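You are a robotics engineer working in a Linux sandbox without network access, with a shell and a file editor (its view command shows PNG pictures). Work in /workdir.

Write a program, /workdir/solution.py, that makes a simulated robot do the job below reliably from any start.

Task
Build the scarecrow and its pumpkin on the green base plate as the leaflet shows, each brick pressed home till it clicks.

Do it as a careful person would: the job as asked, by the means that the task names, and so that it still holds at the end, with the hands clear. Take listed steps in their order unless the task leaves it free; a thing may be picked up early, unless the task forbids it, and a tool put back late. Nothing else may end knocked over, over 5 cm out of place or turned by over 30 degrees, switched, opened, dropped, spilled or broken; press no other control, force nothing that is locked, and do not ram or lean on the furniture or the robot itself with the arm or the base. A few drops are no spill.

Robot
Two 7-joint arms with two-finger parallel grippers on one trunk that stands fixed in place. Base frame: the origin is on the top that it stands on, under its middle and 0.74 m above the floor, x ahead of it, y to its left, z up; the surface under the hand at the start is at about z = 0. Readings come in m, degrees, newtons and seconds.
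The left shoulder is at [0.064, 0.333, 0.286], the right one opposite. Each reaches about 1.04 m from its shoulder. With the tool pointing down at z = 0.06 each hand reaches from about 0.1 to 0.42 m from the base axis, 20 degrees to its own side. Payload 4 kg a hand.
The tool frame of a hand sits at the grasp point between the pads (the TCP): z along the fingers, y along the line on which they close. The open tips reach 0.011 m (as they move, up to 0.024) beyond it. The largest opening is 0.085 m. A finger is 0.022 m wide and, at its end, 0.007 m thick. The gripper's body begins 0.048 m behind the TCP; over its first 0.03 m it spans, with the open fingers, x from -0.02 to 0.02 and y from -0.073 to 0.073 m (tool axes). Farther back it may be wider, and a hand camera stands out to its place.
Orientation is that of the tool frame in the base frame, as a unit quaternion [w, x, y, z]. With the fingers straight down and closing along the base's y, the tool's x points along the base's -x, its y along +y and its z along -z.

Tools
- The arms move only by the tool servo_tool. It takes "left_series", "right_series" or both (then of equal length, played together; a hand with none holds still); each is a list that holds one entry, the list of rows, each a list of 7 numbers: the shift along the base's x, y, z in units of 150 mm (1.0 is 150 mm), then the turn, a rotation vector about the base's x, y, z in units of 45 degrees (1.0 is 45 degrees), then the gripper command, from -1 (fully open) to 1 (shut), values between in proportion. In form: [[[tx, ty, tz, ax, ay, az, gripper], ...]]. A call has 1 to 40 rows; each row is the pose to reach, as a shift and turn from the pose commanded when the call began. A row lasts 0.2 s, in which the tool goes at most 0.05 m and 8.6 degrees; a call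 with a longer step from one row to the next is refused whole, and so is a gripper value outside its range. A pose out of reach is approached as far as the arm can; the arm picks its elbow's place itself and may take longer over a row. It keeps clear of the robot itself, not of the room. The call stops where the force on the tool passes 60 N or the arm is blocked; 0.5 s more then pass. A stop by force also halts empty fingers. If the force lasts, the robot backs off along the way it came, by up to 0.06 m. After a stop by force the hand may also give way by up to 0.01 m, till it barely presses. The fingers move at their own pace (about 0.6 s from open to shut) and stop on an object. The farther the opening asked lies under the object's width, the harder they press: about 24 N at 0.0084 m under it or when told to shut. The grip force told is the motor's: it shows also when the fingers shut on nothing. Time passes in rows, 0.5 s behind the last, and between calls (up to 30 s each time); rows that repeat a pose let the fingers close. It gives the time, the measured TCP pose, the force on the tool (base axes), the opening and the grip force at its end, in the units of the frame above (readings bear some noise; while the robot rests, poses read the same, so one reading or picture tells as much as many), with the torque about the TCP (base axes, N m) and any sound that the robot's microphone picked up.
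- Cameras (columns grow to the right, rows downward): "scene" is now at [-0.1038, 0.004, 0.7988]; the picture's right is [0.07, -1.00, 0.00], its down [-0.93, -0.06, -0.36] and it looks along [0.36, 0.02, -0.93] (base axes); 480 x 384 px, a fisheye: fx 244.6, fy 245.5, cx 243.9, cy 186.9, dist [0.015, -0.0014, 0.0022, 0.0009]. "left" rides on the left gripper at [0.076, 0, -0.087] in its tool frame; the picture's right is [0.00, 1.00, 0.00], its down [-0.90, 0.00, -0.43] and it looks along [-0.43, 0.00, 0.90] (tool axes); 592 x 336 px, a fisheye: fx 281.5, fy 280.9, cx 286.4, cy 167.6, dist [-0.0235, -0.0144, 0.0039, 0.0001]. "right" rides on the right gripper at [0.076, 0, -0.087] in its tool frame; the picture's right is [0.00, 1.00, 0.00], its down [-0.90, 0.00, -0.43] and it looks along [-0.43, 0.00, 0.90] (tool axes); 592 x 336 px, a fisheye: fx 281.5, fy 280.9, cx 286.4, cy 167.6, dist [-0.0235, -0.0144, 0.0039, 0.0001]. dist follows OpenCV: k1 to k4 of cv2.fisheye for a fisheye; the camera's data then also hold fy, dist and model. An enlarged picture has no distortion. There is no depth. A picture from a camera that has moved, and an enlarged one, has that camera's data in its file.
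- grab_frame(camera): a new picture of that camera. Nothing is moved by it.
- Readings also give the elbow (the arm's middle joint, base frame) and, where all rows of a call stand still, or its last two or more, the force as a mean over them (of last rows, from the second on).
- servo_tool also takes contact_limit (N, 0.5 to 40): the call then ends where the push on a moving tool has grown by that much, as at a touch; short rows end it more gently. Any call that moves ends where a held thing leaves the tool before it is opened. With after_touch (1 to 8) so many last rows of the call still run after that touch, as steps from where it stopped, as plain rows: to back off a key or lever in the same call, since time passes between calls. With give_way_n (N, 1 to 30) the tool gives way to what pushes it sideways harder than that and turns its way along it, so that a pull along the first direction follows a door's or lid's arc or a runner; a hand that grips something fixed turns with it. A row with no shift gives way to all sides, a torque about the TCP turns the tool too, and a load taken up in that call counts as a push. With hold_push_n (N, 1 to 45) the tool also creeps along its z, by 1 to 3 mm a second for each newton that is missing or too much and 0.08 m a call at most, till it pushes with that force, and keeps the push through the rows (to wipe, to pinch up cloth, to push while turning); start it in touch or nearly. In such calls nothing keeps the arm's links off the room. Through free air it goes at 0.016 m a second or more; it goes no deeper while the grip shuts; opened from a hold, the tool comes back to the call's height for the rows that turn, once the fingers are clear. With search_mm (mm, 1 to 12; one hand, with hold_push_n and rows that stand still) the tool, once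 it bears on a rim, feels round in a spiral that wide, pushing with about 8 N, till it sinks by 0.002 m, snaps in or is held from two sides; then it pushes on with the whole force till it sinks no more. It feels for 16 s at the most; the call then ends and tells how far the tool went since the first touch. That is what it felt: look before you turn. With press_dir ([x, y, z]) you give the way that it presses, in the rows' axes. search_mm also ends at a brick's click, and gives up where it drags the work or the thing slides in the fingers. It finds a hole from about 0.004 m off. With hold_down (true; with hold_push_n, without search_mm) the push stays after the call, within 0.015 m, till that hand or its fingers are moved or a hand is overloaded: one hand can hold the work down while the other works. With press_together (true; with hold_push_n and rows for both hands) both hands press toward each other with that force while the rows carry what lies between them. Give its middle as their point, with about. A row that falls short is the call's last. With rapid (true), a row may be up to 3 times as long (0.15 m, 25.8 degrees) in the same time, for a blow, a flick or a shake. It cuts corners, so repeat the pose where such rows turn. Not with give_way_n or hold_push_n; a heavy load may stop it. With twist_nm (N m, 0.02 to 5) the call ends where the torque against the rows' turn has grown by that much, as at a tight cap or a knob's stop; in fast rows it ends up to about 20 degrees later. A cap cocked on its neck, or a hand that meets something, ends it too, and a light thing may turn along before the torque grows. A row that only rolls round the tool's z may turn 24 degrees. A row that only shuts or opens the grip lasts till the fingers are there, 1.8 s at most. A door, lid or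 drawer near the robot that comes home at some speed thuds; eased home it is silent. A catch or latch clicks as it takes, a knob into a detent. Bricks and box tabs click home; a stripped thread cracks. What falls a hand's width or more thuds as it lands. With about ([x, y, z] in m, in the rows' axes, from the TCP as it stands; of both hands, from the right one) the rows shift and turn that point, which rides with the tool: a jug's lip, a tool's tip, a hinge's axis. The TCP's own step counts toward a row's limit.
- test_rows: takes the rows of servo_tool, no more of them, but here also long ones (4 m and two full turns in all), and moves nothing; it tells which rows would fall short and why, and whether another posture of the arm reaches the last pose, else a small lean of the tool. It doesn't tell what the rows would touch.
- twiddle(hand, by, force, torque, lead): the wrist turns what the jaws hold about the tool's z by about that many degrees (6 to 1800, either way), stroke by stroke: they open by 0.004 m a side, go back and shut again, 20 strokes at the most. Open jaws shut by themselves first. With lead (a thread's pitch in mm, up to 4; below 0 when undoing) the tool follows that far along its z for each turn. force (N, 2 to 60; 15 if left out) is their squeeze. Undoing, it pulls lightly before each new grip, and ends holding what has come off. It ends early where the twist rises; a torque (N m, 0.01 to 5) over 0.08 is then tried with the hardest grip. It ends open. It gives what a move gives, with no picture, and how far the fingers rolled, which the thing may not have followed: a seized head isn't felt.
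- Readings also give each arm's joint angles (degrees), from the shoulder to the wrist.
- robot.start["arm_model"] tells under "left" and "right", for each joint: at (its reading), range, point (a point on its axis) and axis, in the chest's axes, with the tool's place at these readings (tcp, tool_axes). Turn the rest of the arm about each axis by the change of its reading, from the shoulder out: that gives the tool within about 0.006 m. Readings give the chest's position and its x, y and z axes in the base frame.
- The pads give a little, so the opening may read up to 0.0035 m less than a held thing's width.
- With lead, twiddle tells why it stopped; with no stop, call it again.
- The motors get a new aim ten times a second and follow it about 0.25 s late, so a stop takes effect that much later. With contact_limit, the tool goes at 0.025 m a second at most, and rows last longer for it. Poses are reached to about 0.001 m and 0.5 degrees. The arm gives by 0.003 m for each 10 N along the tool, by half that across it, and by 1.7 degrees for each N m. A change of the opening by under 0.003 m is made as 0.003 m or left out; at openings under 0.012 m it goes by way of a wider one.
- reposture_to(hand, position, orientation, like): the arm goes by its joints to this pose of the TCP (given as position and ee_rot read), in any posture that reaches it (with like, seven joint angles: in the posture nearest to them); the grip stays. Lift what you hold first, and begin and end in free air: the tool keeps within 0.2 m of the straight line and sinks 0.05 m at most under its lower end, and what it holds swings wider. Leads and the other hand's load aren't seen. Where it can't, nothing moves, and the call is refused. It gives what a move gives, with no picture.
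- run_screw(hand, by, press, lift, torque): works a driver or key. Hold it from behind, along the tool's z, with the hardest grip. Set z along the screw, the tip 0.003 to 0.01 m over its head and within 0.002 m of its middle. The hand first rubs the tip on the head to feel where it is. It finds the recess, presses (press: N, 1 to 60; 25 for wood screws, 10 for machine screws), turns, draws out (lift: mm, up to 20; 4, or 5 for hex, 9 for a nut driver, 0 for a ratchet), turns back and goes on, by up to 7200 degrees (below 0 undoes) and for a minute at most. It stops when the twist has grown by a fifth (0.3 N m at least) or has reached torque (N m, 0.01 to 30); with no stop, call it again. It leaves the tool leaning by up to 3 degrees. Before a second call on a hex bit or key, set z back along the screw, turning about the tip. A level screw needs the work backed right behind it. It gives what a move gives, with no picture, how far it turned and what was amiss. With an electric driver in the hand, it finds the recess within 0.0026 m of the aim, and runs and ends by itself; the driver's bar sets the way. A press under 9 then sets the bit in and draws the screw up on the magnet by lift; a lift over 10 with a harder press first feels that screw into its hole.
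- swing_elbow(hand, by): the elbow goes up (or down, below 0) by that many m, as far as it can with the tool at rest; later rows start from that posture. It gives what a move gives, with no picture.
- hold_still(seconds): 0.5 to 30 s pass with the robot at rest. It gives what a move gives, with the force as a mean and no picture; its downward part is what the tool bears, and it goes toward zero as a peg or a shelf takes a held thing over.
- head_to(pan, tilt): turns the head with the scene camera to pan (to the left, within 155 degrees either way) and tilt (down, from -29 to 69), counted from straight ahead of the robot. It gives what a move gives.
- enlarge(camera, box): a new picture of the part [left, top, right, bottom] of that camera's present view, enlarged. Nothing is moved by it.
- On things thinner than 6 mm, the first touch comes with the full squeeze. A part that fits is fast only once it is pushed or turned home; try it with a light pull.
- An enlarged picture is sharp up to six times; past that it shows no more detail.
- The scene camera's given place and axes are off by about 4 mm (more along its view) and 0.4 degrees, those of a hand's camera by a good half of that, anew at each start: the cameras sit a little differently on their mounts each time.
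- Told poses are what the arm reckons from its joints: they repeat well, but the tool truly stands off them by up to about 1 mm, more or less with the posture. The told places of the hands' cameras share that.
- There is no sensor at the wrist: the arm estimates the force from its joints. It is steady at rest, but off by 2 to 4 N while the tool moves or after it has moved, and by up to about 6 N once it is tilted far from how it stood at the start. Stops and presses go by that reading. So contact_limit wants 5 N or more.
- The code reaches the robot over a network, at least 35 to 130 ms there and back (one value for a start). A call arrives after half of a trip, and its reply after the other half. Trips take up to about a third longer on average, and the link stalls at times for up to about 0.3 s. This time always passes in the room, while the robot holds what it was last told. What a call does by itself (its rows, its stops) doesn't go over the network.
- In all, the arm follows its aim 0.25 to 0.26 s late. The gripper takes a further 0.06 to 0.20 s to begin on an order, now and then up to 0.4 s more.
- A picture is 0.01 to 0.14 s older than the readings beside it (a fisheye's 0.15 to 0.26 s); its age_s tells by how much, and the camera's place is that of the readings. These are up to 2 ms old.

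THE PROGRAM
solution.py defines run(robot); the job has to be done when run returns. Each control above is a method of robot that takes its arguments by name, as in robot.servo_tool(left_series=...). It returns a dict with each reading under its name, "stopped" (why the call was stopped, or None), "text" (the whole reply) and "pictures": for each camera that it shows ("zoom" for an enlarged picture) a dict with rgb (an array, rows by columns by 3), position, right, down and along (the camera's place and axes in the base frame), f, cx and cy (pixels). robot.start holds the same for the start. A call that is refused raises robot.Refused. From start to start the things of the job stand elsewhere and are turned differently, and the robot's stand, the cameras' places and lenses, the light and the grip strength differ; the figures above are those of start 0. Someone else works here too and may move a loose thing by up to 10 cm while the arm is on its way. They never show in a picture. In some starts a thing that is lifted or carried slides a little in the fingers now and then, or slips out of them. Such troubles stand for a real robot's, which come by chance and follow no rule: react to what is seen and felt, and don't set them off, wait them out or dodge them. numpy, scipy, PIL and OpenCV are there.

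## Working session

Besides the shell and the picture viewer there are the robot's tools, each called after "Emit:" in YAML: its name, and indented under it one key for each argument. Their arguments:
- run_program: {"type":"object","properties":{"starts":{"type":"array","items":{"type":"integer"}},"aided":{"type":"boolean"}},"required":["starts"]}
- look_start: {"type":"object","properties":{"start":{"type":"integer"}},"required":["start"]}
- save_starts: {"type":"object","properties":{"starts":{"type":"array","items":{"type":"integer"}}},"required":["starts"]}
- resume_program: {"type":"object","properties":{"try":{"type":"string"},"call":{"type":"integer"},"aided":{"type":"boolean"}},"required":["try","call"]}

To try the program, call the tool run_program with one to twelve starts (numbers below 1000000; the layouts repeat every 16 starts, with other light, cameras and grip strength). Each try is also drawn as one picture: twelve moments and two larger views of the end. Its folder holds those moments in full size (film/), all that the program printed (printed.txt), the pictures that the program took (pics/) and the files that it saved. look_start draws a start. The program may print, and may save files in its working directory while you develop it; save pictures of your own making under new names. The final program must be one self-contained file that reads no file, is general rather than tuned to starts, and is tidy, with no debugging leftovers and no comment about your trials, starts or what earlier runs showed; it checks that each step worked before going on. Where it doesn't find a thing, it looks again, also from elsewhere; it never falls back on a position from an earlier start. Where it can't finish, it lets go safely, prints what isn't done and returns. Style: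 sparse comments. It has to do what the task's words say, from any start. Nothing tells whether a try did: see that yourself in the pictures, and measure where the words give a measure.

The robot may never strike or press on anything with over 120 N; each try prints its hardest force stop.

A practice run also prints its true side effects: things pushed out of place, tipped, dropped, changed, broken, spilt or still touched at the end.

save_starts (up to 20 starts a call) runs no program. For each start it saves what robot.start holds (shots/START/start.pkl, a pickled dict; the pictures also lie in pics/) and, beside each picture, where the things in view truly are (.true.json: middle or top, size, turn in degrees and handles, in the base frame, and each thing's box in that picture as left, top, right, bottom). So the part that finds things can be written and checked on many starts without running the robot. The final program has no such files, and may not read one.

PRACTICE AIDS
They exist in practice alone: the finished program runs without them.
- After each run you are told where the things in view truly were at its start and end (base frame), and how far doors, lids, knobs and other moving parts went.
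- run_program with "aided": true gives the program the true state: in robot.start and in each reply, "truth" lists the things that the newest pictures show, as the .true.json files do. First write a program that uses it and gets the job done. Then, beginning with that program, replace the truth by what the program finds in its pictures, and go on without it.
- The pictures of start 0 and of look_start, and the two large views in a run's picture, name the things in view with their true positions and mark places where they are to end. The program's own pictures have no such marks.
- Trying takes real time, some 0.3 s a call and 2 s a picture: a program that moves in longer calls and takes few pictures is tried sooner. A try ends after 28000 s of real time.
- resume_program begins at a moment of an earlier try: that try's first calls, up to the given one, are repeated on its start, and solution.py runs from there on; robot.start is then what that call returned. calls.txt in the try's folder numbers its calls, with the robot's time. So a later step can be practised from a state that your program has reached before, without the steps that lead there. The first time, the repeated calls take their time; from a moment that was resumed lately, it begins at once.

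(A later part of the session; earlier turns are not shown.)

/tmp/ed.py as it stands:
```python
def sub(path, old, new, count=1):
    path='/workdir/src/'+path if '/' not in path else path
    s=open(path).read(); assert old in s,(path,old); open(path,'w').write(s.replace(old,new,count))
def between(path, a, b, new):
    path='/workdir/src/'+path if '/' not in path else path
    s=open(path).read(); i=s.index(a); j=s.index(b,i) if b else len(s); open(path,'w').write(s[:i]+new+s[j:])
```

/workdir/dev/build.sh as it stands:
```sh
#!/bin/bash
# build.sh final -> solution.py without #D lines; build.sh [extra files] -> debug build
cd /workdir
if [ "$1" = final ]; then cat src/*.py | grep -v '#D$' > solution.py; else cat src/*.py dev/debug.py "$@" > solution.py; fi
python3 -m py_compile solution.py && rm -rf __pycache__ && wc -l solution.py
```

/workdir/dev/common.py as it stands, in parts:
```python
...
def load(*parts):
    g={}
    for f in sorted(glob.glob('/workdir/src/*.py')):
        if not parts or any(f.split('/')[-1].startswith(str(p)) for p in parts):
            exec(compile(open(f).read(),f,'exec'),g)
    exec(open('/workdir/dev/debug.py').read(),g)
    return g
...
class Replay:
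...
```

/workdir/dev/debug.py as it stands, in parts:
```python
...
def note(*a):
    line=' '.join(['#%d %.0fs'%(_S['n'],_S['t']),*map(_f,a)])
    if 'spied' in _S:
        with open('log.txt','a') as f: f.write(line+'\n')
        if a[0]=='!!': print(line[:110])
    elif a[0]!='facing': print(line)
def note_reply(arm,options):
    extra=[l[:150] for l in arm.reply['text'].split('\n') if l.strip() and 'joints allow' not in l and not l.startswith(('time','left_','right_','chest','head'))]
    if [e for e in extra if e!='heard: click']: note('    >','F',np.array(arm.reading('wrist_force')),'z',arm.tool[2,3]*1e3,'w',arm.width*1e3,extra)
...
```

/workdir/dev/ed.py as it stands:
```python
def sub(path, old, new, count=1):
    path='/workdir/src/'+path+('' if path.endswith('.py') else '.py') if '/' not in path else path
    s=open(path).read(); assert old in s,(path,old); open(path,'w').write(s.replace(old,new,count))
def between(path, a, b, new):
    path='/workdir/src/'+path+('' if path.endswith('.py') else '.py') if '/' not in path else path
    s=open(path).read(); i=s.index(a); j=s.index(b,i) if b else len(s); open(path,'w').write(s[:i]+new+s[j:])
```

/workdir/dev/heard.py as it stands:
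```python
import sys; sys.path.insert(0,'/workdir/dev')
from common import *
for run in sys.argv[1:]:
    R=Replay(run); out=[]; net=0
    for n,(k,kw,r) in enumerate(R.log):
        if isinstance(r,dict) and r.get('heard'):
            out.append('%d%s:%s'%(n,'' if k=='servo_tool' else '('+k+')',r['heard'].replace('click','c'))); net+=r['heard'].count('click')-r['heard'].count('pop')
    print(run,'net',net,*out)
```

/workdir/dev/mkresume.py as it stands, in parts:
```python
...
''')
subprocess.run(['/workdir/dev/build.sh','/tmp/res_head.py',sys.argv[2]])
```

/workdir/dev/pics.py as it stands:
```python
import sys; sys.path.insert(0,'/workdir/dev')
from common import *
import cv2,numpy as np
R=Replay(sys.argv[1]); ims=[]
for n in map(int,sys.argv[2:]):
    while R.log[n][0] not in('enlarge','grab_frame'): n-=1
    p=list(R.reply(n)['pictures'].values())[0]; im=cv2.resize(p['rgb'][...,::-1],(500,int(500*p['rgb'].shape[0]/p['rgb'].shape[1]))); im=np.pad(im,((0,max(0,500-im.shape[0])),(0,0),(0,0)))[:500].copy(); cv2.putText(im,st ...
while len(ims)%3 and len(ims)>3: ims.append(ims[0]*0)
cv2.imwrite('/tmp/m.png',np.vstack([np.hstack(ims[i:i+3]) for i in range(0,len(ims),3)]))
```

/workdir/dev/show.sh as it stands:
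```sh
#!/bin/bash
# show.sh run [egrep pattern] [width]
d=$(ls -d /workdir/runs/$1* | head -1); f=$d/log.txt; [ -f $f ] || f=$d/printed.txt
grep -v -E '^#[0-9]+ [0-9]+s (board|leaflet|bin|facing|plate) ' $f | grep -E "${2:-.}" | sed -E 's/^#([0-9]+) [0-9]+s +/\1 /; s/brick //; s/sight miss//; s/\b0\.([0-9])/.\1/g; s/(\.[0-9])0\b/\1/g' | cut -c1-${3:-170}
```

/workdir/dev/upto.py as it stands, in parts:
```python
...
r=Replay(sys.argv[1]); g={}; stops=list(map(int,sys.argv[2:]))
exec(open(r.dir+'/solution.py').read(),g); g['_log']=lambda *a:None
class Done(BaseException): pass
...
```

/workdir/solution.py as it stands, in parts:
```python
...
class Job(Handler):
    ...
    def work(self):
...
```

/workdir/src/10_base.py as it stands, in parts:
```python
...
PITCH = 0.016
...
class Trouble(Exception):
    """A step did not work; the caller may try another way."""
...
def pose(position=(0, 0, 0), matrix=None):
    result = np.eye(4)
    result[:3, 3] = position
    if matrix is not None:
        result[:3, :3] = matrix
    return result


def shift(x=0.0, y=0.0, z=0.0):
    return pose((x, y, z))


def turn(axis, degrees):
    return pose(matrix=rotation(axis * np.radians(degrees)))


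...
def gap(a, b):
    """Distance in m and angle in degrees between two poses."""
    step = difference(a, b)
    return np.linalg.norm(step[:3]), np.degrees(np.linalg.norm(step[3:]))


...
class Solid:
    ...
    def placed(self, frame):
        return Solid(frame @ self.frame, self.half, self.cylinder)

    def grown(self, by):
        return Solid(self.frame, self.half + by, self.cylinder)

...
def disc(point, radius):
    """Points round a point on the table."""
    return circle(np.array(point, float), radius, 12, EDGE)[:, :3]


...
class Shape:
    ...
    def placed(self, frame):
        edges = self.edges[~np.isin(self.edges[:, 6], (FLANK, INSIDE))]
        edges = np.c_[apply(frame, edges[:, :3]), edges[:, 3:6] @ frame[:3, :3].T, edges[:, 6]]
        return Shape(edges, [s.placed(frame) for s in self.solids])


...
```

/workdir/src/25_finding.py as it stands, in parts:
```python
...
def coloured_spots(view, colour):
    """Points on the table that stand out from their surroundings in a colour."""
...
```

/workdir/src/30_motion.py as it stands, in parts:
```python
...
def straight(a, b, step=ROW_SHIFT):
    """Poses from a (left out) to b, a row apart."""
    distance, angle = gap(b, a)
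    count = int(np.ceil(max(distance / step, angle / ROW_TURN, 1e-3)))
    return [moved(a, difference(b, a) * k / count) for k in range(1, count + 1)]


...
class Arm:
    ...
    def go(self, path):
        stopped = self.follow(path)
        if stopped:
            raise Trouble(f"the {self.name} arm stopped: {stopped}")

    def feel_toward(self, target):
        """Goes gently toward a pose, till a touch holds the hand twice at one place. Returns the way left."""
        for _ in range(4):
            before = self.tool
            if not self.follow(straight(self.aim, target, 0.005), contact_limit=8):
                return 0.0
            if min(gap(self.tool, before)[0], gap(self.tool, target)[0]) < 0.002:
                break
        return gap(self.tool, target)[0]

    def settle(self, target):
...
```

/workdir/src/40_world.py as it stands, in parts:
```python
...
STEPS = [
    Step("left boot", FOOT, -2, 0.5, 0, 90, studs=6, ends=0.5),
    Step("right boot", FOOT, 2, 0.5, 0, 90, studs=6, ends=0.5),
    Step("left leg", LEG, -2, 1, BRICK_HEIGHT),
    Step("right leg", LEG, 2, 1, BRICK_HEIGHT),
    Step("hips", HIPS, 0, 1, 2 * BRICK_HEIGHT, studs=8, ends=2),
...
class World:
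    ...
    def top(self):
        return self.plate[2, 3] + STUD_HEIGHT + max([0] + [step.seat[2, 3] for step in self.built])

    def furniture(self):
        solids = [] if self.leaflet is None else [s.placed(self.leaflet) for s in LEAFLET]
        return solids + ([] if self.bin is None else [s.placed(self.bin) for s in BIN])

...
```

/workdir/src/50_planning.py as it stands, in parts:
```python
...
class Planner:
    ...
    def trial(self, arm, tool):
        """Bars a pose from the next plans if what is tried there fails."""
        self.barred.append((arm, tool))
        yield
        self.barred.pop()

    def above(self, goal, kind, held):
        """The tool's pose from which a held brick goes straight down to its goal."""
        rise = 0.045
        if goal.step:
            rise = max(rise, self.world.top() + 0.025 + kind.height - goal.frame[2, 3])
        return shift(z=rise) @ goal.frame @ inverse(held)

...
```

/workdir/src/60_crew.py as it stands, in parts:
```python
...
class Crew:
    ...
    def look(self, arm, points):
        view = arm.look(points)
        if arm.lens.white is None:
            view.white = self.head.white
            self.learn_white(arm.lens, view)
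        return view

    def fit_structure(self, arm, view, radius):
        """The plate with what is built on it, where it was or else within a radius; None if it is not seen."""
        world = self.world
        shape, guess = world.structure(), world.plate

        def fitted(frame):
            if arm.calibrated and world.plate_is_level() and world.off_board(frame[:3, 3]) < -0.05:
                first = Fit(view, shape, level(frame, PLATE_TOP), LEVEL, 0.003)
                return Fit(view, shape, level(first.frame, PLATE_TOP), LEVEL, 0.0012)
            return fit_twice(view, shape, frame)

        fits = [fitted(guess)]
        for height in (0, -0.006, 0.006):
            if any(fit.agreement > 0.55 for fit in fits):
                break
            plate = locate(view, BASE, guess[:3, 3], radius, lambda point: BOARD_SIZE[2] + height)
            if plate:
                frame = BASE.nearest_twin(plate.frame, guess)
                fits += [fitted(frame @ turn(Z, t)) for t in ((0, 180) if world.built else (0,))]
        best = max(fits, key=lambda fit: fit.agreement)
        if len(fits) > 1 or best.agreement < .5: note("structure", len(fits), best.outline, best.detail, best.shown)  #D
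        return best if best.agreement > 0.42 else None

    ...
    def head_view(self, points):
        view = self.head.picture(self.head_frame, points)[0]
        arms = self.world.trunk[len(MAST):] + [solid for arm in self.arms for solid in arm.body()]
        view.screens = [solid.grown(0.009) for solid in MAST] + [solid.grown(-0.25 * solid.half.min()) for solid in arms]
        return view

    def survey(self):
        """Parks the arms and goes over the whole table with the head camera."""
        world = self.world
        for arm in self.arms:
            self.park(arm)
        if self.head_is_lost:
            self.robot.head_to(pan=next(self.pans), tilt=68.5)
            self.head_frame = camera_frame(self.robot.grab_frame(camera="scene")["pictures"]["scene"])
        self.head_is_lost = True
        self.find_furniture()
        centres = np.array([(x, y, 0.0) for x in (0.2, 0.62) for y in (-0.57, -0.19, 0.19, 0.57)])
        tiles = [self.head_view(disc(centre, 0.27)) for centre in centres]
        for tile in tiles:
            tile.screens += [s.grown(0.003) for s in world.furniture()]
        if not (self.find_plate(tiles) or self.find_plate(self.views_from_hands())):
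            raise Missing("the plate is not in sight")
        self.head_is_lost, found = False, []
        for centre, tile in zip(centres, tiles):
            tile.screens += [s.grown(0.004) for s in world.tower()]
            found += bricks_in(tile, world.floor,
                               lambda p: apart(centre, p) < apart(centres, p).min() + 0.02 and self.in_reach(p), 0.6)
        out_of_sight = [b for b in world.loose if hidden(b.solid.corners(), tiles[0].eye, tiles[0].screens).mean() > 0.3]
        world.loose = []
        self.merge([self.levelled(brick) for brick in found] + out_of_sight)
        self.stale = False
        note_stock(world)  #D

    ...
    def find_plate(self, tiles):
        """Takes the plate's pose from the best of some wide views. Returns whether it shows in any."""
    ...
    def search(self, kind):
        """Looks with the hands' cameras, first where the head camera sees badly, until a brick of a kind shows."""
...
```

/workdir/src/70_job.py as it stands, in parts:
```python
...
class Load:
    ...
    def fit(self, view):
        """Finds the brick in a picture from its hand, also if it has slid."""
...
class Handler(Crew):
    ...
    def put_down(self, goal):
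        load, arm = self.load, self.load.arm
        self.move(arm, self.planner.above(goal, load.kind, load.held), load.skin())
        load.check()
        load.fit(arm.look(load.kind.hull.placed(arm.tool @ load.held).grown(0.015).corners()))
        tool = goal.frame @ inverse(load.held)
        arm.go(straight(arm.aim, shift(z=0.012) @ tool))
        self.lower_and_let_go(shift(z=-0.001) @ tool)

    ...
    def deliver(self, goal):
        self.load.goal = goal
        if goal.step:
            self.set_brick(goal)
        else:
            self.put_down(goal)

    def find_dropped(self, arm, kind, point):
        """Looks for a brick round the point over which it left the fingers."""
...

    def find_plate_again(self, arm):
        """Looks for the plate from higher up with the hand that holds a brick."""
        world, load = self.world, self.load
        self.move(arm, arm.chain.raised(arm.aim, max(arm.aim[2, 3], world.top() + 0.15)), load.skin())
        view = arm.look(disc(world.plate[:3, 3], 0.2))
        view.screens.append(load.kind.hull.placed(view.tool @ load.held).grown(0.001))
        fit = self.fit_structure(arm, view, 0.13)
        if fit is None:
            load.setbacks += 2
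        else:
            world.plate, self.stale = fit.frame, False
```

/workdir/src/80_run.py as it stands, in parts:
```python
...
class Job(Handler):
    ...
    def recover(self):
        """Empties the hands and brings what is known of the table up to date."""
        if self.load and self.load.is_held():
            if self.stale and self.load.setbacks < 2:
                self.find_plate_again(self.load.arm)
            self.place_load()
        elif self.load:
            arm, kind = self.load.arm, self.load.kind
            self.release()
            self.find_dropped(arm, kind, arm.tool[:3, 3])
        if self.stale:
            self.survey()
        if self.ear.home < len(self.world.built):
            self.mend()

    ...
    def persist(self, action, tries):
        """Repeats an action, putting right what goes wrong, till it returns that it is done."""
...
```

```bash
cd /workdir && dev/show.sh 036_start111 '!!|plan |seen|felt|search|>|structure|sight' 230 | head -50; sed -n '290,312p' runs/036_start111/calls.txt | tr '\n' ';'
```

```text
0 plan right red 2x8 [310 -47 19] -> arms cost .17 tilt .0 w 47
6 seen [.58 .99 .48] z 9.3 lean .17 merit 2.0
6 plan right red 2x8 [310 -46 19] -> arms cost .18 tilt .17 w 47
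14 structure 7 .72 .8 .77
14  [-12 87 44 -.4 .2 25] slid [1.1 .6] n1 sup [.85 .87] plate [90 25] [.72 .8]
14 !! the red 2x8 is too far from its seat
17  [-1.1 -1.0 46 .4 .0 .5] slid [.1 .4] n1 sup [.84 .86] plate [.5 .2] [.95 .94]
19  [-.1 -.6 12 .3 .1 .0] slid [.0 .1] n1 sup [.81 .88] plate [.3 .0] [.95 .93]
27  [.3 1.3 4.4 .4 .1 -.0] slid [.3 .3] n1 sup [.78 .9] plate [.4 .0] [.92 .95]
35  [.4 -.3 .4 .7 .1 .0] slid [.0 .2] n1 sup [.76 .9] plate [.6 .0] [.93 .94]
38 plan right yellow 2x2 [326 -352 19] -> left hand cost 2.76 tilt 10.0 w 47
44 seen [-4.7 4.14 2.0] z 9.16 lean 5.84 merit 1.78
44 plan right yellow 2x2 [322 -348 21] -> [360 -129 28] cost 2.71 tilt 8.18 w 54
47 seen [-1.03 .9 -1.85] z 9.09 lean .15 merit 1.85
47 plan right yellow 2x2 [321 -347 19] -> [360 -129 28] cost 2.85 tilt 6.9 w 54
54 > F [-2.6 -.6 2.0] z 139.1 w 31.5 ['stops so far: 1, the hardest at 77 N', 'stopped in row 14 (right hand): the force on the tool passed its limit at 77 N (the readings are from after the stop); the commanded pose is now the m'
54 !! the right arm stopped: stopped in row 14 (right hand): the force on the tool passed its limit at 77 N (the readings are from after the stop); the commanded pose is now the measured one
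56 > F [-2.5 -2.2 3.8] z 138.9 w 31.5 ['stops so far: 2, the hardest at 77 N', 'stopped in row 6 (right hand): the force on the tool passed its limit at 75 N (the readings are from after the stop); the commanded pose is now the me
56 !! the right arm stopped: stopped in row 6 (right hand): the force on the tool passed its limit at 75 N (the readings are from after the stop); the commanded pose is now the measured one
58 > F [-2.5 -1.8 4.9] z 139.0 w 31.5 ['stops so far: 3, the hardest at 77 N', 'stopped in row 6 (right hand): the force on the tool passed its limit at 77 N (the readings are from after the stop); the commanded pose is now the me
58 !! the right arm stopped: stopped in row 6 (right hand): the force on the tool passed its limit at 77 N (the readings are from after the stop); the commanded pose is now the measured one
60 > F [-1.9 -1.3 5.7] z 138.9 w 31.5 ['stops so far: 4, the hardest at 77 N', 'stopped in row 6 (right hand): the force on the tool passed its limit at 77 N (the readings are from after the stop); the commanded pose is now the me
60 !! the right arm stopped: stopped in row 6 (right hand): the force on the tool passed its limit at 77 N (the readings are from after the stop); the commanded pose is now the measured one
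62 > F [-2.2 -2.9 5.6] z 138.8 w 31.5 ['stops so far: 5, the hardest at 81 N', 'stopped in row 6 (right hand): the force on the tool passed its limit at 81 N (the readings are from after the stop); the commanded pose is now the me
62 !! the right arm stopped: stopped in row 6 (right hand): the force on the tool passed its limit at 81 N (the readings are from after the stop); the commanded pose is now the measured one
64 > F [-3.4 -3.6 5.8] z 138.7 w 31.5 ['stops so far: 6, the hardest at 89 N', 'stopped in row 6 (right hand): the force on the tool passed its limit at 89 N (the readings are from after the stop); the commanded pose is now the me
64 !! the right arm stopped: stopped in row 6 (right hand): the force on the tool passed its limit at 89 N (the readings are from after the stop); the commanded pose is now the measured one
65 > F [-2.5 -3.6 3.8] z 138.8 w 31.5 ['stops so far: 6, the hardest at 89 N', "stopped in row 2 (right hand): the force on the tool changed by as much as was asked; the commanded pose now lies on the row's line, as far along as t
66 > F [-.2 -1.1 -1.6] z 138.4 w 39.3 ['stops so far: 6, the hardest at 89 N']
67 > F [.1 .0 -1.5] z 188.8 w 39.3 ['stops so far: 6, the hardest at 89 N']
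67 plan right yellow 2x2 [226 130 9.6] -> left hand cost .68 tilt 10.0 w 47
69 > F [.5 .6 -1.7] z 350.0 w 60.3 ['stops so far: 6, the hardest at 89 N']
72 > F [-.9 -.1 -.7] z 350.0 w 60.3 ['stops so far: 6, the hardest at 89 N']
73 > F [-1.0 .1 -2.1] z 350.4 w 60.3 ['stops so far: 6, the hardest at 89 N']
74 > F [-.3 -.4 -1.8] z 104.5 w 60.3 ['stops so far: 6, the hardest at 89 N']
75 seen [-1.76 .4 .3] z .17 lean .42 merit 1.85
75 plan right yellow 2x2 [224 130 9.9] -> left hand cost .69 tilt 10.4 w 47
77 > F [-.8 -.9 -1.1] z 58.2 w 47.1 ['stops so far: 6, the hardest at 89 N']
78 > F [.1 .0 -.4] z 31.0 w 47.1 ['stops so far: 6, the hardest at 89 N']
79 > F [.5 -.4 -.6] z 31.2 w 31.5 ['stops so far: 6, the hardest at 89 N']
80 > F [.1 .1 -1.7] z 81.3 w 31.5 ['stops so far: 6, the hardest at 89 N']
82 > F [-.3 -1.2 -1.2] z 187.4 w 31.5 ['stops so far: 6, the hardest at 89 N']
83 structure 1 .01 .01 .96
83 !! the plate is not where it was
85 > F [.6 -.1 -.7] z 266.4 w 31.5 ['stops so far: 6, the hardest at 89 N']
86 structure 7 .15 .25 .52
88 > F [-.4 .1 -1.5] z 85.0 w 31.5 ['stops so far: 6, the hardest at 89 N']
90 > F [-1.5 -1.0 -1.0] z 51.8 w 31.5 ['stops so far: 6, the hardest at 89 N']
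91 > F [-2.2 -.2 .3] z 40.0 w 31.5 ['stops so far: 6, the hardest at 89 N']
92 > F [-1.9 -.7 -1.3] z 38.9 w 39.3 ['stops so far: 6, the hardest at 89 N']
290 455.2 s servo_tool;291 455.3 s enlarge;292 457.4 s test_rows;293 458.5 s servo_tool;294 460.3 s servo_tool;295 461.9 s servo_tool;296 463.2 s servo_tool;297 463.3 s test_rows;298 466.6 s servo_tool;299 466.7 s test_rows;300 468.3 s servo_tool;301 468.4 s test_rows;302 470.0 s servo_tool;303 470.1 s test_rows;304 471.7 s servo_tool;305 471.8 s test_rows;306 473.3 s servo_tool;307 473.4 s test_rows;308 475.0 s servo_tool;309 476.0 s servo_tool;310 477.4 s servo_tool;311 478.7 s servo_tool;312 487.1 s test_rows;
```

View /workdir/runs/036_start111/film.png

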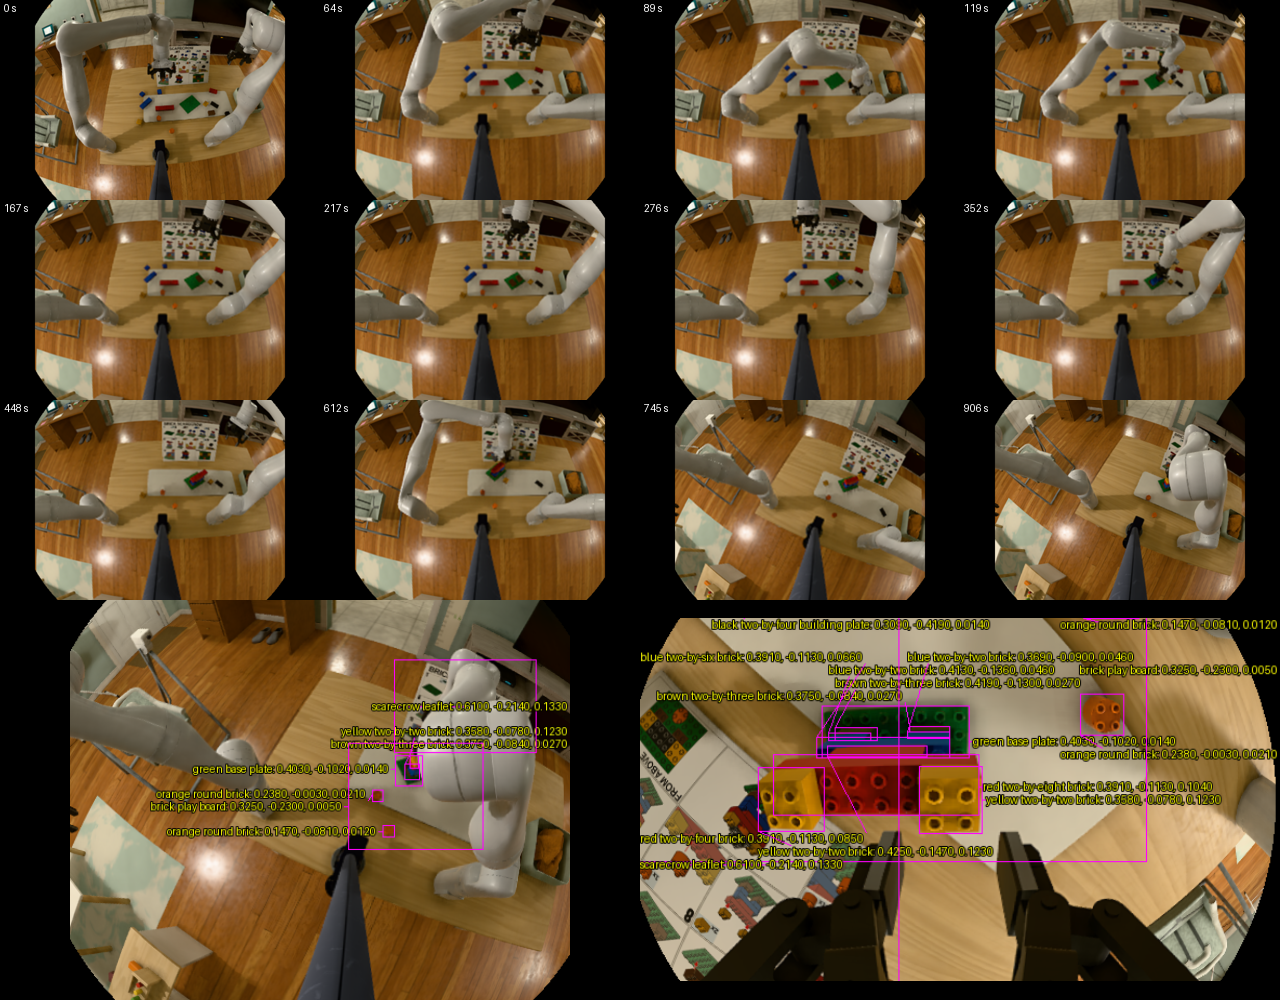

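```bash
cd /workdir && cat > /tmp/e.py <<'E'
import sys; sys.path.insert(0,'/workdir/dev')
from ed import *
sub('30_motion','''            raise Trouble(f"the {self.name} arm stopped: {stopped}")''','''            bumped = "force" in stopped or "blocked" in stopped
            raise (Missing if bumped else Trouble)(f"the {self.name} arm stopped: {stopped}")''')
between('70_job','    def find_plate_again(self, arm):','','''    def find_plate_again(self):
        """Lifts the hand that holds a brick and looks for the plate with its camera, or else with the head's."""
        load, arm = self.load, self.load.arm
        self.rise(arm)
        round_about = disc(self.world.plate[:3, 3], 0.27)
        view = arm.look(round_about)
        view.screens.append(load.kind.hull.placed(view.tool @ load.held).grown(0.001))
        if not (self.find_plate([view]) or self.find_plate([self.head_view(round_about)])):
            load.setbacks += 2
''')
sub('80_run','''            if self.stale and self.load.setbacks < 2:
                self.find_plate_again(self.load.arm)
''','''            if self.stale:
                self.find_plate_again()
''')
sub('70_job','''        arm.go(straight(arm.aim, shift(z=0.012) @ tool))
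''','''        arm.go(straight(arm.aim, shift(z=0.028) @ tool))
''')
sub('70_job','''        else:
            self.put_down(goal)
''','''        else:
            with self.planner.trial(self.load.arm, goal.frame @ self.load.grasp.tool):
                self.put_down(goal)
''')
sub('60_crew','''        for tile in tiles:
            tile.screens += [s.grown(0.003) for s in world.furniture()]
        if not''','''        if not''')
sub('60_crew','''        for tile in tiles:
            for point in coloured_spots(tile, "green")[:1]:''','''        for tile in tiles:
            tile.screens += [s.grown(0.003) for s in world.furniture()]
            for point in coloured_spots(tile, "green")[:1]:''')
sub('60_crew','''                    if plate:
                        seen.append((plate.merit, plate.frame, tile))
''','''                    if plate:
                        note("green", plate.middle * 1e3, plate.merit)  #D
                        seen.append((plate.merit, plate.frame, tile))
''')
sub('50_planning','''        rise = 0.045
        if goal.step:
            rise = max(rise, self.world.top() + 0.025 + kind.height - goal.frame[2, 3])
''','''        rise = 0.045
        if goal.step:
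            rise = max(rise, self.world.top() + 0.025 + kind.height - goal.frame[2, 3])
''')
sub('dev/debug.py','''('time','left_',''','''('stops so far','time','left_',''')
E
sed -i "s|sub('dev/debug.py'|sub('/workdir/dev/debug.py'|" /tmp/e.py; python3 /tmp/e.py && cat > /tmp/probe.py <<'E'
def probe(J):
    w=J.world; true=w.plate.copy(); J.head_is_lost=False; J.ear.home=len(w.built)
    def err(): return np.round(np.array(gap(w.plate,true))*[1e3,1],1)
    w.plate=shift(-.05,.085)@true@turn(Z,65)
    J.persist(functools.partial(J.build,STEPS[6]),20); print('arms built',STEPS[6] in w.built,err())
    w.plate=shift(-.04,-.08)@true@turn(Z,-50)
    J.persist(functools.partial(J.build,STEPS[7]),20); print('hand built',STEPS[7] in w.built,err())
    true=w.plate.copy()
    w.plate=shift(.0,.1)@true@turn(Z,-40)
    J.persist(functools.partial(J.build,STEPS[8]),20); print('hand built',STEPS[8] in w.built,err())
E
python3 dev/mkresume.py 244 /tmp/probe.py
```

```text
2427 solution.py
```

Emit:
resume_program:
  try: "035_start111"
  call: 244

```text
start 111: the program ran to its end; ended at 601 s after 155 calls; force stops 0; side effects: none; picture: runs/037_start111/film.png
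truly, at the start (base frame, m): green base plate middle [0.332, -0.232, 0.014], turned 122.0 degrees; brown two-by-three brick middle [0.126, -0.459, 0.012], turned 112.0 degrees; brown two-by-three brick middle [0.244, -0.374, 0.021], turned 91.0 degrees; blue two-by-two brick middle [0.443, 0.11, 0.012], turned 47.0 degrees; blue two-by-two brick middle [0.455, -0.02, 0.012], turned -84.0 degrees; blue two-by-six brick middle [0.358, 0.082, 0.021], turned -46.0 degrees; red two-by-four brick middle [0.426, -0.44, 0.021], turned -112.0 degrees; red two-by-eight brick middle [0.31, -0.048, 0.021], turned 90.0 degrees; yellow two-by-two brick middle [0.32, -0.348, 0.021], turned 43.0 degrees; yellow two-by-two brick middle [0.224, 0.128, 0.012], turned 158.0 degrees; orange round brick middle [0.147, -0.081, 0.012], turned -134.0 degrees; black two-by-four building plate middle [0.309, -0.419, 0.014], turned -131.0 degrees; black two-by-two brick middle [0.223, -0.499, 0.021], turned -87.0 degrees; orange round brick middle [0.238, -0.003, 0.021], turned 141.0 degrees; brick play board middle [0.325, -0.23, 0.005], turned -90.0 degrees; scarecrow leaflet middle [0.61, -0.214, 0.133], turned -88.0 degrees
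truly, at the end (base frame, m): green base plate middle [0.327, -0.223, 0.014], turned 121.0 degrees; brown two-by-three brick middle [0.304, -0.2, 0.027], turned -149.0 degrees; brown two-by-three brick middle [0.337, -0.255, 0.027], turned 31.0 degrees; blue two-by-two brick middle [0.297, -0.204, 0.046], turned -59.0 degrees; blue two-by-six brick middle [0.313, -0.232, 0.066], turned -59.0 degrees; red two-by-eight brick middle [0.313, -0.232, 0.104], turned -58.0 degrees; yellow two-by-two brick middle [0.338, -0.273, 0.123], turned 31.0 degrees; yellow two-by-two brick middle [0.288, -0.191, 0.123], turned 121.0 degrees; orange round brick middle [0.147, -0.081, 0.012], turned -134.0 degrees; black two-by-four building plate middle [0.309, -0.419, 0.014], turned -131.0 degrees; orange round brick middle [0.238, -0.003, 0.021], turned 141.0 degrees; brick play board middle [0.325, -0.23, 0.005], turned -90.0 degrees; scarecrow leaflet middle [0.61, -0.214, 0.133], turned -88.0 degrees
#15 414s !! the red 2x8 brick is too far from its seat
arms built True [17.   0.2]
#58 476s !! the arms has come off
hand built True [8.7 1.6]
#141 586s !! the yellow 2x2 brick is too far from its seat
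hand built True [0.6 0.3]
```

```bash
cd /workdir; dev/show.sh 037_start111 . 200 | head -64; python3 dev/heard.py 037_start111
```

```text
0 plan right red 2x8 [310 -47 19] -> arms cost .25 tilt .0 w 47
6 seen [1.06 .89 .44] z 9.3 lean .14 merit 1.99
6 plan right red 2x8 [311 -47 19] -> arms cost .25 tilt .14 w 47
15 structure 7 .41 .56 .82
15  [30 -97 46 .1 .1 65] slid [.6 .4] n1 sup [.86 .84] plate [115 65] [.41 .56]
15 !! the red 2x8 is too far from its seat
18  [1.0 -.3 45 -.7 -.1 .0] slid [.1 .2] n1 sup [.87 .85] plate [.6 .1] [.63 .74]
20  [-.1 -.4 11 .0 -.1 .0] slid [.1 .1] n1 sup [.87 .83] plate [.1 .0] [.64 .89]
22 dab [.19 -.37 3.44] 5.3
24 press .0:6 .2:12 .5:18 | side [-1.3 -.3] moved [.0 -.2] 
26 press .0:18 .3:20 2.8:19 | side [-.5 1.8] moved [.1 .1] 
27 dwell CLICK
28  [.2 .3 .3 -.2 -.4 -.1] slid [.2 .4] n1 sup [.88 .85] plate [.4 .1] [.64 .89]
31 plan right yellow 2x2 [326 -352 19] -> left hand cost 2.76 tilt 10.0 w 47
37 seen [-5.79 5.03 .15] z 9.1 lean .12 merit 1.94
37 plan right yellow 2x2 [321 -347 19] -> [360 -129 28] cost 3.12 tilt 6.88 w 54
40 seen [.07 -.25 -.27] z 8.83 lean .11 merit 1.93
40 plan right yellow 2x2 [321 -348 18] -> [360 -129 28] cost 2.92 tilt 6.9 w 54
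42 > F [-1.1 -.5 -1.6] z 72.1 w 54.3 ['heard: pop']
48 held slid [1.2 1.1] n1 sup [.94 .7]
58 structure 7 .51 .52 .63
58 there? arms [.0 .0 .0 .0]
58 !! the arms has come off
73 green [327 -223 20] .66
73 green [328 -224 19] .67
73 8 black 2x2 223,-499 0 .99; orange round 148,-82 0 .82; orange round 243,-2 0 .79; red 2x8 446,-177 7 .79; black 2x4 plate 315,-423 0 .76; yellow 2x2 364,-129 0 .75; yellow 2x2 225,129 0 .74; black
73 plan right red 2x8 [446 -178 20] -> arms cost .44 tilt 7.1 w 47
77 seen [-4.24 1.68 -2.66] z .68 lean 8.01 merit 2.01
77 plan right red 2x8 [442 -176 18] -> arms cost .06 tilt 8.01 w 47
85 structure 3 .9 .94 .26
85  [2.9 1.1 44 .9 .4 -.0] slid [.2 .5] n1 sup [.87 .86] plate [3.1 .3] [.9 .94]
87  [-.2 .2 12 .2 .3 -.0] slid [.0 .0] n1 sup [.8 .89] plate [.5 .0] [.91 .93]
89 dab [.14 -.31 3.49] 4.0
92 press .0:6 .3:10 .5:16 .8:21 | side [-.3 -2.2] moved [-.3 -.3] 
93 press .0:21 2.5:19 | side [.7 2.0] moved [.0 -.1] 
94 dwell 
95  [.4 .0 .5 .8 .1 .2] slid [.1 .0] n1 sup [.84 .9] plate [.4 .2] [.92 .95]
98 plan right yellow 2x2 [359 -127 18] -> left hand cost .04 tilt .72 w 47
104 seen [.99 -1.28 .98] z 9.35 lean .47 merit 1.92
104 plan right yellow 2x2 [360 -128 19] -> left hand cost .06 tilt .47 w 47
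112  [.0 2.0 44 .4 -.7 -.4] slid [1.0 1.0] n1 sup [.87 .63] plate [.8 .2] [.74 .85]
114  [.3 -.0 12 -.4 .8 .3] slid [.3 .8] n1 sup [.78 .83] plate [.2 .0] [.72 .82]
116 dab [-.07 .03 2.97] 3.0
121 press .0:4 .3:7 2.1:8 3.4:10 3.4:14 3.5:20 | side [-.5 .8] moved [.5 -.4] 
123 press .0:20 .1:24 .6:29 | side [-.8 -.8] moved [-.2 .2] CLICK
124  [.1 .0 -.4 .7 -.4 -.3] slid [.2 .7] n1 sup [.89 .6] plate [.6 .0] [.74 .83]
127 plan right yellow 2x2 [225 130 9.6] -> right hand cost .04 tilt .0 w 47
133 seen [-1.53 -.3 .2] z -.02 lean .56 merit 1.97
133 plan right yellow 2x2 [224 130 9.8] -> right hand cost .05 tilt .56 w 47
141 structure 3 .88 .82 .17
141  [-12 -119 48 -.5 -.7 -40] slid [.6 .7] n1 sup [.85 .73] plate [99 40] [.88 .82]
141 !! the yellow 2x2 is too far from its seat
144  [1.1 -.1 48 -.2 -.3 -.0] slid [.3 .2] n1 sup [.92 .71] plate [.5 .1] [.78 .73]
146  [-.6 -.2 12 -.1 -.2 -.1] slid [.0 .1] n1 sup [.92 .72] plate [.3 .0] [.77 .87]
148 dab [.57 -.04 3.59] 1.8
151 press .0:2 .9:6 1.7:9 3.7:8 | side [.2 1.4] moved [-.5 -.1] CLICK
152  [.0 .3 .0 -.5 -.3 .3] slid [.2 .1] n1 sup [.93 .68] plate [.6 .3] [.77 .83]
037_start111 net 3 27:c 42:pop 96:c 123:c 151:c
```

```bash
cd /workdir && export OMP_NUM_THREADS=1 OPENBLAS_NUM_THREADS=1 && cat > dev/t_alias.py <<'E'
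import sys; sys.path.insert(0,'/workdir/dev')
from common import *
import numpy as np, io, contextlib
for run in sys.argv[1:]:
    r=Replay(run); g={}
    exec(open(r.dir+'/solution.py').read(),g); g['_log']=lambda *a:None
    orig=g['Crew'].fit_structure; rows=[]
    def fs(self,arm,view,radius):
        f=orig(self,arm,view,radius)
        if f:
            t=time.time()
            o=[g['Fit'](view,f.shape,f.frame@g['pose'](.016*w),g['LEVEL'],.0012) for w in (g['X'],-g['X'],g['Y'],-g['Y'])]
            b=max(o,key=lambda q:q.agreement)
            rows.append((r.n,len(self.world.built),f.agreement,b.agreement,f.shown,time.time()-t))
        return f
    g['Crew'].fit_structure=fs
    J=g['Job'](r)
    try:
        with contextlib.redirect_stdout(io.StringIO()): J.work()
    except Exception as e: print('ended',repr(e)[:80])
    a=np.array(rows); d=a[:,2]-a[:,3]
    print(run,len(a),'margin min %.2f med %.2f'%(d.min(),np.median(d)),'true min %.2f'%a[:,2].min(),'alias max %.2f'%a[:,3].max(),'t %.2f'%a[:,5].mean(),[tuple(np.round(x[:5],2).tolist()) for x in a[np.argsort(d)[:2]]],flush=True)
E
(python3 dev/t_alias.py 035_start105 035_start106 035_start110 > /tmp/a0.txt 2>&1 & python3 dev/t_alias.py 035_start111 035_start115 > /tmp/a1.txt 2>&1; wait; cat /tmp/a0.txt /tmp/a1.txt)
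```

```text
035_start105 44 margin min 0.03 med 0.23 true min 0.52 alias max 0.76 t 0.23 [(502.0, 12.0, 0.52, 0.49, 0.16), (395.0, 8.0, 0.77, 0.67, 0.22)]
035_start106 43 margin min 0.07 med 0.22 true min 0.58 alias max 0.73 t 0.23 [(484.0, 12.0, 0.58, 0.51, 0.15), (334.0, 7.0, 0.73, 0.63, 0.83)]
035_start110 47 margin min 0.05 med 0.25 true min 0.57 alias max 0.83 t 0.23 [(70.0, 1.0, 0.88, 0.83, 0.5), (547.0, 12.0, 0.57, 0.51, 0.14)]
035_start111 44 margin min 0.00 med 0.24 true min 0.55 alias max 0.90 t 0.21 [(435.0, 12.0, 0.6, 0.6, 0.13), (44.0, 0.0, 0.91, 0.9, 0.39)]
035_start115 46 margin min 0.00 med 0.18 true min 0.51 alias max 0.91 t 0.22 [(84.0, 0.0, 0.91, 0.91, 0.61), (66.0, 0.0, 0.91, 0.91, 0.61)]
```

```bash
cd /workdir && cat > /tmp/e.py <<'E'
import sys; sys.path.insert(0,'/workdir/dev')
from ed import *
sub('60_crew','''        if len(fits) > 1 or best.agreement''','''        for _ in range(4):
            # The studs repeat, so a fit can be one stud off.
            other = max((fitted(best.frame @ pose(PITCH * way)) for way in (X, -X, Y, -Y)), key=lambda fit: fit.agreement)
            if other.agreement < best.agreement + 0.08:
                break
            note("one stud off", best.agreement, other.agreement)  #D
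            best = other
        if len(fits) > 1 or best.agreement''')
E
python3 /tmp/e.py; dev/show.sh 035_start115 . 140 | sed -n '4,44p'; dev/show.sh 035_start111 . 140 | sed -n '5,26p'; python3 dev/pics.py 035_start115 46 66 84
```

```text
30 structure 2 .78 .92 1.0
30 calibration left [1.12 .6 -4.3] [.07 .08 .02] worst .86 .79 .83 [133 134 121]
30 plan left brown 2x3 [202 -164 14] -> left boot cost .49 tilt 10.44 w 63
38 seen [.04 .49 -.61] z -.88 lean 9.98 merit 1.9
38 plan left brown 2x3 [202 -164 13] -> left boot cost .52 tilt 9.98 w 63
46  [1.1 .5 45 .2 -.5 -.2] slid [.4 .8] n1 sup [.79 .81] plate [.8 .0] [.96 .9]
48  [.6 .6 12 -.1 -.2 .3] slid [.1 .1] n1 sup [.78 .8] plate [.6 .1] [.92 .9]
50 dab [.44 -.64 4.18] 8.7
54 press .0:9 .0:11 .1:14 .5:16 .7:22 | side [-.6 -.4] moved [.6 -.1] 
55 press .0:22 .1:26 | side [.0 .7] moved [-.1 .1] 
56 dwell 
57  [-1.3 .3 4.0 .3 -.6 .1] slid [.6 1.5] n1 sup [.67 .81] plate [.2 .0] [.92 .9]
59 dab [1.07 -.56 4.4] 4.7
63 press .0:5 .0:8 .0:13 .5:16 .6:19 | side [.1 .0] moved [.0 .2] 
64 press .0:19 .1:25 | side [-1.0 1.5] moved [-.2 .0] 
65 dwell 
66  [-1.4 .1 4.0 .3 -.7 .2] slid [.6 1.5] n1 sup [.68 .82] plate [.3 .0] [.92 .9]
68 dab [1.23 -.71 4.1] 7.6
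71 press .0:8 .0:12 .0:17 .4:21 | side [1.3 3.5] moved [.3 -.1] 
73 press .0:21 .1:22 .2:28 | side [-.9 -.9] moved [-.1 .0] 
74 dwell 
75  [-2.1 -.0 3.8 .4 -.7 -.0] slid [.6 1.3] n1 sup [.66 .78] plate [.0 .0] [.91 .9]
77 dab [1.03 -.52 4.4] 7.2
80 press .0:7 .0:10 .0:16 .3:18 | side [-.2 -.5] moved [-.1 .2] 
82 press .0:18 .2:24 .3:26 | side [.3 .2] moved [.0 -.2] 
83 dwell 
84  [-1.5 .4 3.9 .4 -.6 -.1] slid [.8 1.7] n1 sup [.66 .78] plate [.1 .0] [.93 .9]
86 dab [-.4 -.45 3.3] 2.9
91 press .0:3 .3:7 .5:9 1.1:12 1.2:16 1.3:21 | side [.8 1.1] moved [.1 .4] 
92 press .0:21 .1:26 | side [.5 .3] moved [.0 .1] 
93 dwell 
94  [-.2 .2 1.6 .6 .8 -.1] slid [.1 .1] n1 sup [.67 .78] plate [.2 .1] [.92 .89]
107 press .0:0 1.3:-0 3.4:0 3.5:5 3.7:9 4.0:13 5.4:13 | side [.8 -.9] moved [.3 -.2] CLICK
107 felt -.49
108 plan left brown 2x3 [92 -13 9.6] -> right boot cost 2.2 tilt 32.0 w 63
114 seen [.12 -2.46 -.65] z -.69 lean .08 merit 1.87
114 plan left brown 2x3 [92 -16 8.95] -> right boot cost 2.13 tilt 32.02 w 63
122  [-.9 2.0 50 .1 .1 -.2] slid [1.0 .3] n1 sup [.75 .75] plate [2.1 .1] [.77 .78]
124  [.9 .5 12 .3 -.3 -.4] slid [.2 .6] n1 sup [.67 .73] plate [.3 .1] [.69 .64]
126 dab [.54 -.56 3.92] 6.0
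130 press .0:7 1.3:7 1.3:13 3.9:12 4.3:15 | side [1.2 .2] moved [-.4 .1] CLICK
30 plan left brown 2x3 [248 -378 19] -> left boot cost 1.07 tilt 18.0 w 47
36 seen [-4.68 4.57 -.33] z 8.43 lean .58 merit 1.96
36 plan left brown 2x3 [244 -373 18] -> left boot cost 1.08 tilt 18.58 w 47
44  [.1 -.4 46 .3 .4 -.1] slid [.5 .4] n1 sup [.94 .8] plate [.4 .0] [.92 .91]
46  [-.3 -.2 11 -.1 .0 .0] slid [.1 .2] n1 sup [.89 .78] plate [1.2 .1] [.96 .85]
48 dab [-.49 -.03 3.51] 3.9
56 press .0:4 .2:5 .2:6 .3:8 .5:11 .7:13 3.1:13 3.2:15 3.2:18 | side [.5 -.3] moved [-.1 .5] 
60 press .0:18 .0:20 .1:22 .1:25 .2:27 | side [.2 -1.3] moved [-.1 .1] 
61 dwell 
62  [.0 .1 .7 1.0 .3 -.0] slid [.2 .7] n1 sup [.86 .78] plate [.6 .1] [.94 .82]
77 press .0:0 1.5:0 4.0:0 6.1:0 6.6:3 6.6:4 6.6:6 6.6:9 6.7:11 | side [.6 -.4] moved [-.1 -.3] CLICK
77 felt -1.25
85 structure 3 .85 .88 1.0
91 structure 3 .86 .89 1.0
91 calibration right [-.23 -.09 8.16] [-.08 -.12 -.06] worst 1.63 .86 .87 [161 150 124]
97 search [239 -511 12] ['brown 2x3 brick', 'black 2x2 brick', 'black 2x4 plate', 'black 2x2 brick']
97 plan right brown 2x3 [128 -459 9.91] -> right boot cost 1.56 tilt 24.78 w 47
103 seen [-1.08 .05 -.35] z -.07 lean .08 merit 1.92
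103 plan right brown 2x3 [127 -459 9.56] -> right boot cost 1.57 tilt 24.95 w 47
111  [1.5 .4 48 -.1 -.2 -.0] slid [.5 .3] n1 sup [.88 .73] plate [.9 .0] [.79 .89]
113  [.0 -.7 11 -.1 -.2 .3] slid [.0 .1] n1 sup [.8 .73] plate [.2 .0] [.7 .78]
115 dab [.27 -.2 3.24] 3.4
```

View /tmp/m.png

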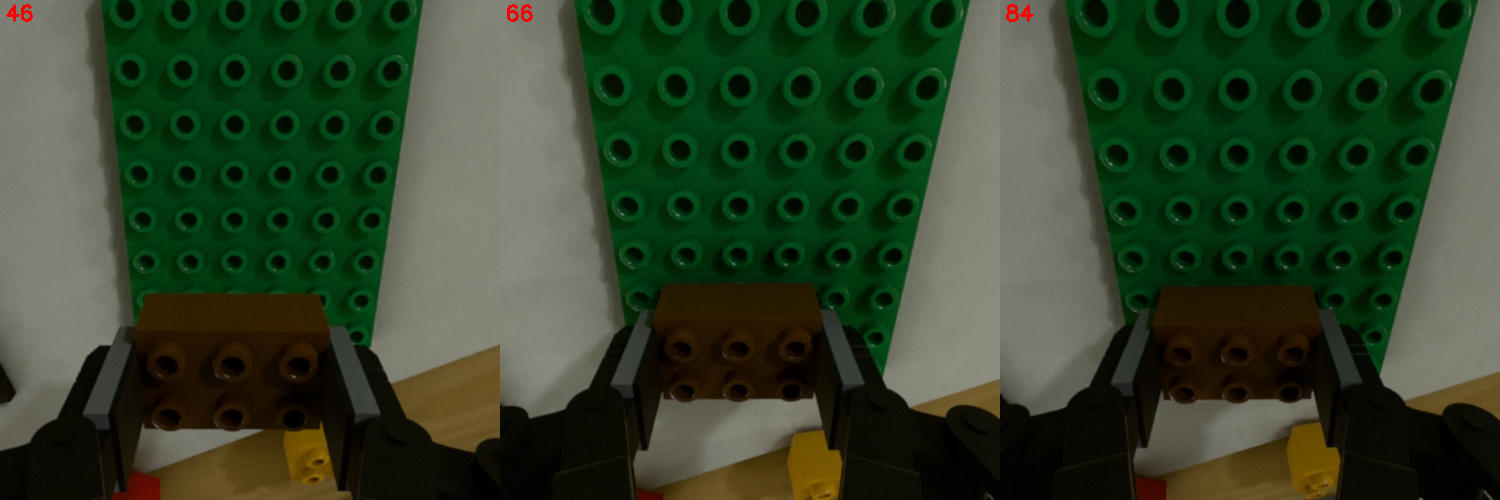

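```bash
cd /workdir && cat dev/engage_stats.py; cat > /tmp/s.py <<'E'
import glob,re,numpy as np
rows=[];pairs=[]
D=[(0,0)]*3+[.6*np.array([np.cos(np.radians(a)),np.sin(np.radians(a))]) for a in (0,180,60,240,120,300)]
for f in sorted(glob.glob('/workdir/runs/0[23]*/log.txt')):
    k=0;prev=None;cur=None
    for l in open(f):
        if ' plan ' in l or '!!' in l: k=0;prev=None
        m=re.search(r' dab \[(\S+) (\S+) (\S+)\] (\S+)',l)
        if m:
            cur=np.array(list(map(float,m.groups()))); cur[:2]-=D[min(k,8)]
            if prev is not None: pairs.append((*prev[:2],*cur[:2]))
            prev=cur;k+=1
        m=re.search(r'sight miss \[(\S+) (\S+) (\S+)',l)
        if m and cur is not None:
            rows.append((np.hypot(*cur[:2]),float(m.group(3))<3.3,k,cur[2],cur[3])); cur=None
a=np.array(rows); print(len(a))
for lo,hi in ((0,.2),(.2,.4),(.4,.6),(.6,.8),(.8,1),(1,5)):
    s=(a[:,0]>=lo)&(a[:,0]<hi); print(lo,hi,s.sum(),'in %.2f'%a[s,1].mean(), 'first only %.2f'%a[s&(a[:,2]==1),1].mean())
print('dabs',np.bincount(a[:,2].astype(int)))
p=np.array(pairs); print(len(p),'corr',np.corrcoef(p[:,:2].ravel(),p[:,2:].ravel())[0,1],'slope',(p[:,:2]*p[:,2:]).sum()/(p[:,:2]**2).sum())
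E
python3 /tmp/s.py
```

```text
import glob,re,sys,collections
import numpy as np
rows=collections.defaultdict(list)
for d in sorted(glob.glob('/workdir/runs/0*')):
    n=int(d.split('/')[-1][:3])
    if n<int(sys.argv[1]): continue
    try: L=open(d+'/log.txt').read().split('\n')
    except: continue
    step=None; cur=None
    for l in L:
        m=re.search(r'-> ([a-z ]+) cost',l)
        if m: step=m.group(1)
        m=re.search(r'dab \[(\S+) (\S+) (\S+)\] (\S+)',l)
        if m: cur=dict(run=d.split('/')[-1][:3]+'/'+d.split('start')[1],z=float(m.group(3)),f=float(m.group(4)),curve=[],click=False,off=0); continue
        if cur and '  press' in l:
            pts=[tuple(map(float,p.split(':'))) for p in l.split('press')[1].split('|')[0].split()]
            cur['curve']+=[(a+cur['off'],b) for a,b in pts]; cur['off']=cur['curve'][-1][0]; cur['click']|='CLICK' in l
        if cur and 'sight miss' in l:
            v=re.search(r'miss \[(.*?)\] slid \[(.*?)\]',l); cur['h']=float(v.group(1).split()[2]); cur['slid']=float(v.group(2).split()[0])
            rows[step].append(cur); cur=None
for s,rs in rows.items():
    if s is None: continue
    sl=[max([b for a,b in r['curve'] if a<1.5] or [0]) for r in rs if r['off']>1.8]
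    print(s,len(rs),'slide force',np.percentile(sl,[0,50,90,100]).round() if sl else '', 'dab z',np.percentile([r['z'] for r in rs if r['off']>1.8],[0,50,100]).round(1),'noclick sunk',sum(not r['click'] and r['off']>1.8 for r in rs))
    print('     stuck:',' '.join('%s(z%.1f t%.1f h%.1f s%.1f%s)'%(r['run'],r['z'],r['off'],r['h'],r['slid'],'C'*r['click']) for r in rs if r['off']<=1.8))
235
0 0.2 42 in 0.95 first only 0.95
0.2 0.4 71 in 0.96 first only 0.97
0.4 0.6 70 in 0.94 first only 0.94
0.6 0.8 29 in 0.79 first only 0.91
0.8 1 13 in 0.69 first only 0.82
1 5 10 in 0.20 first only 0.33
dabs [  2 208  16   4   3   2]
25 corr 0.5990274858384373 slope 0.4791758662515441
```

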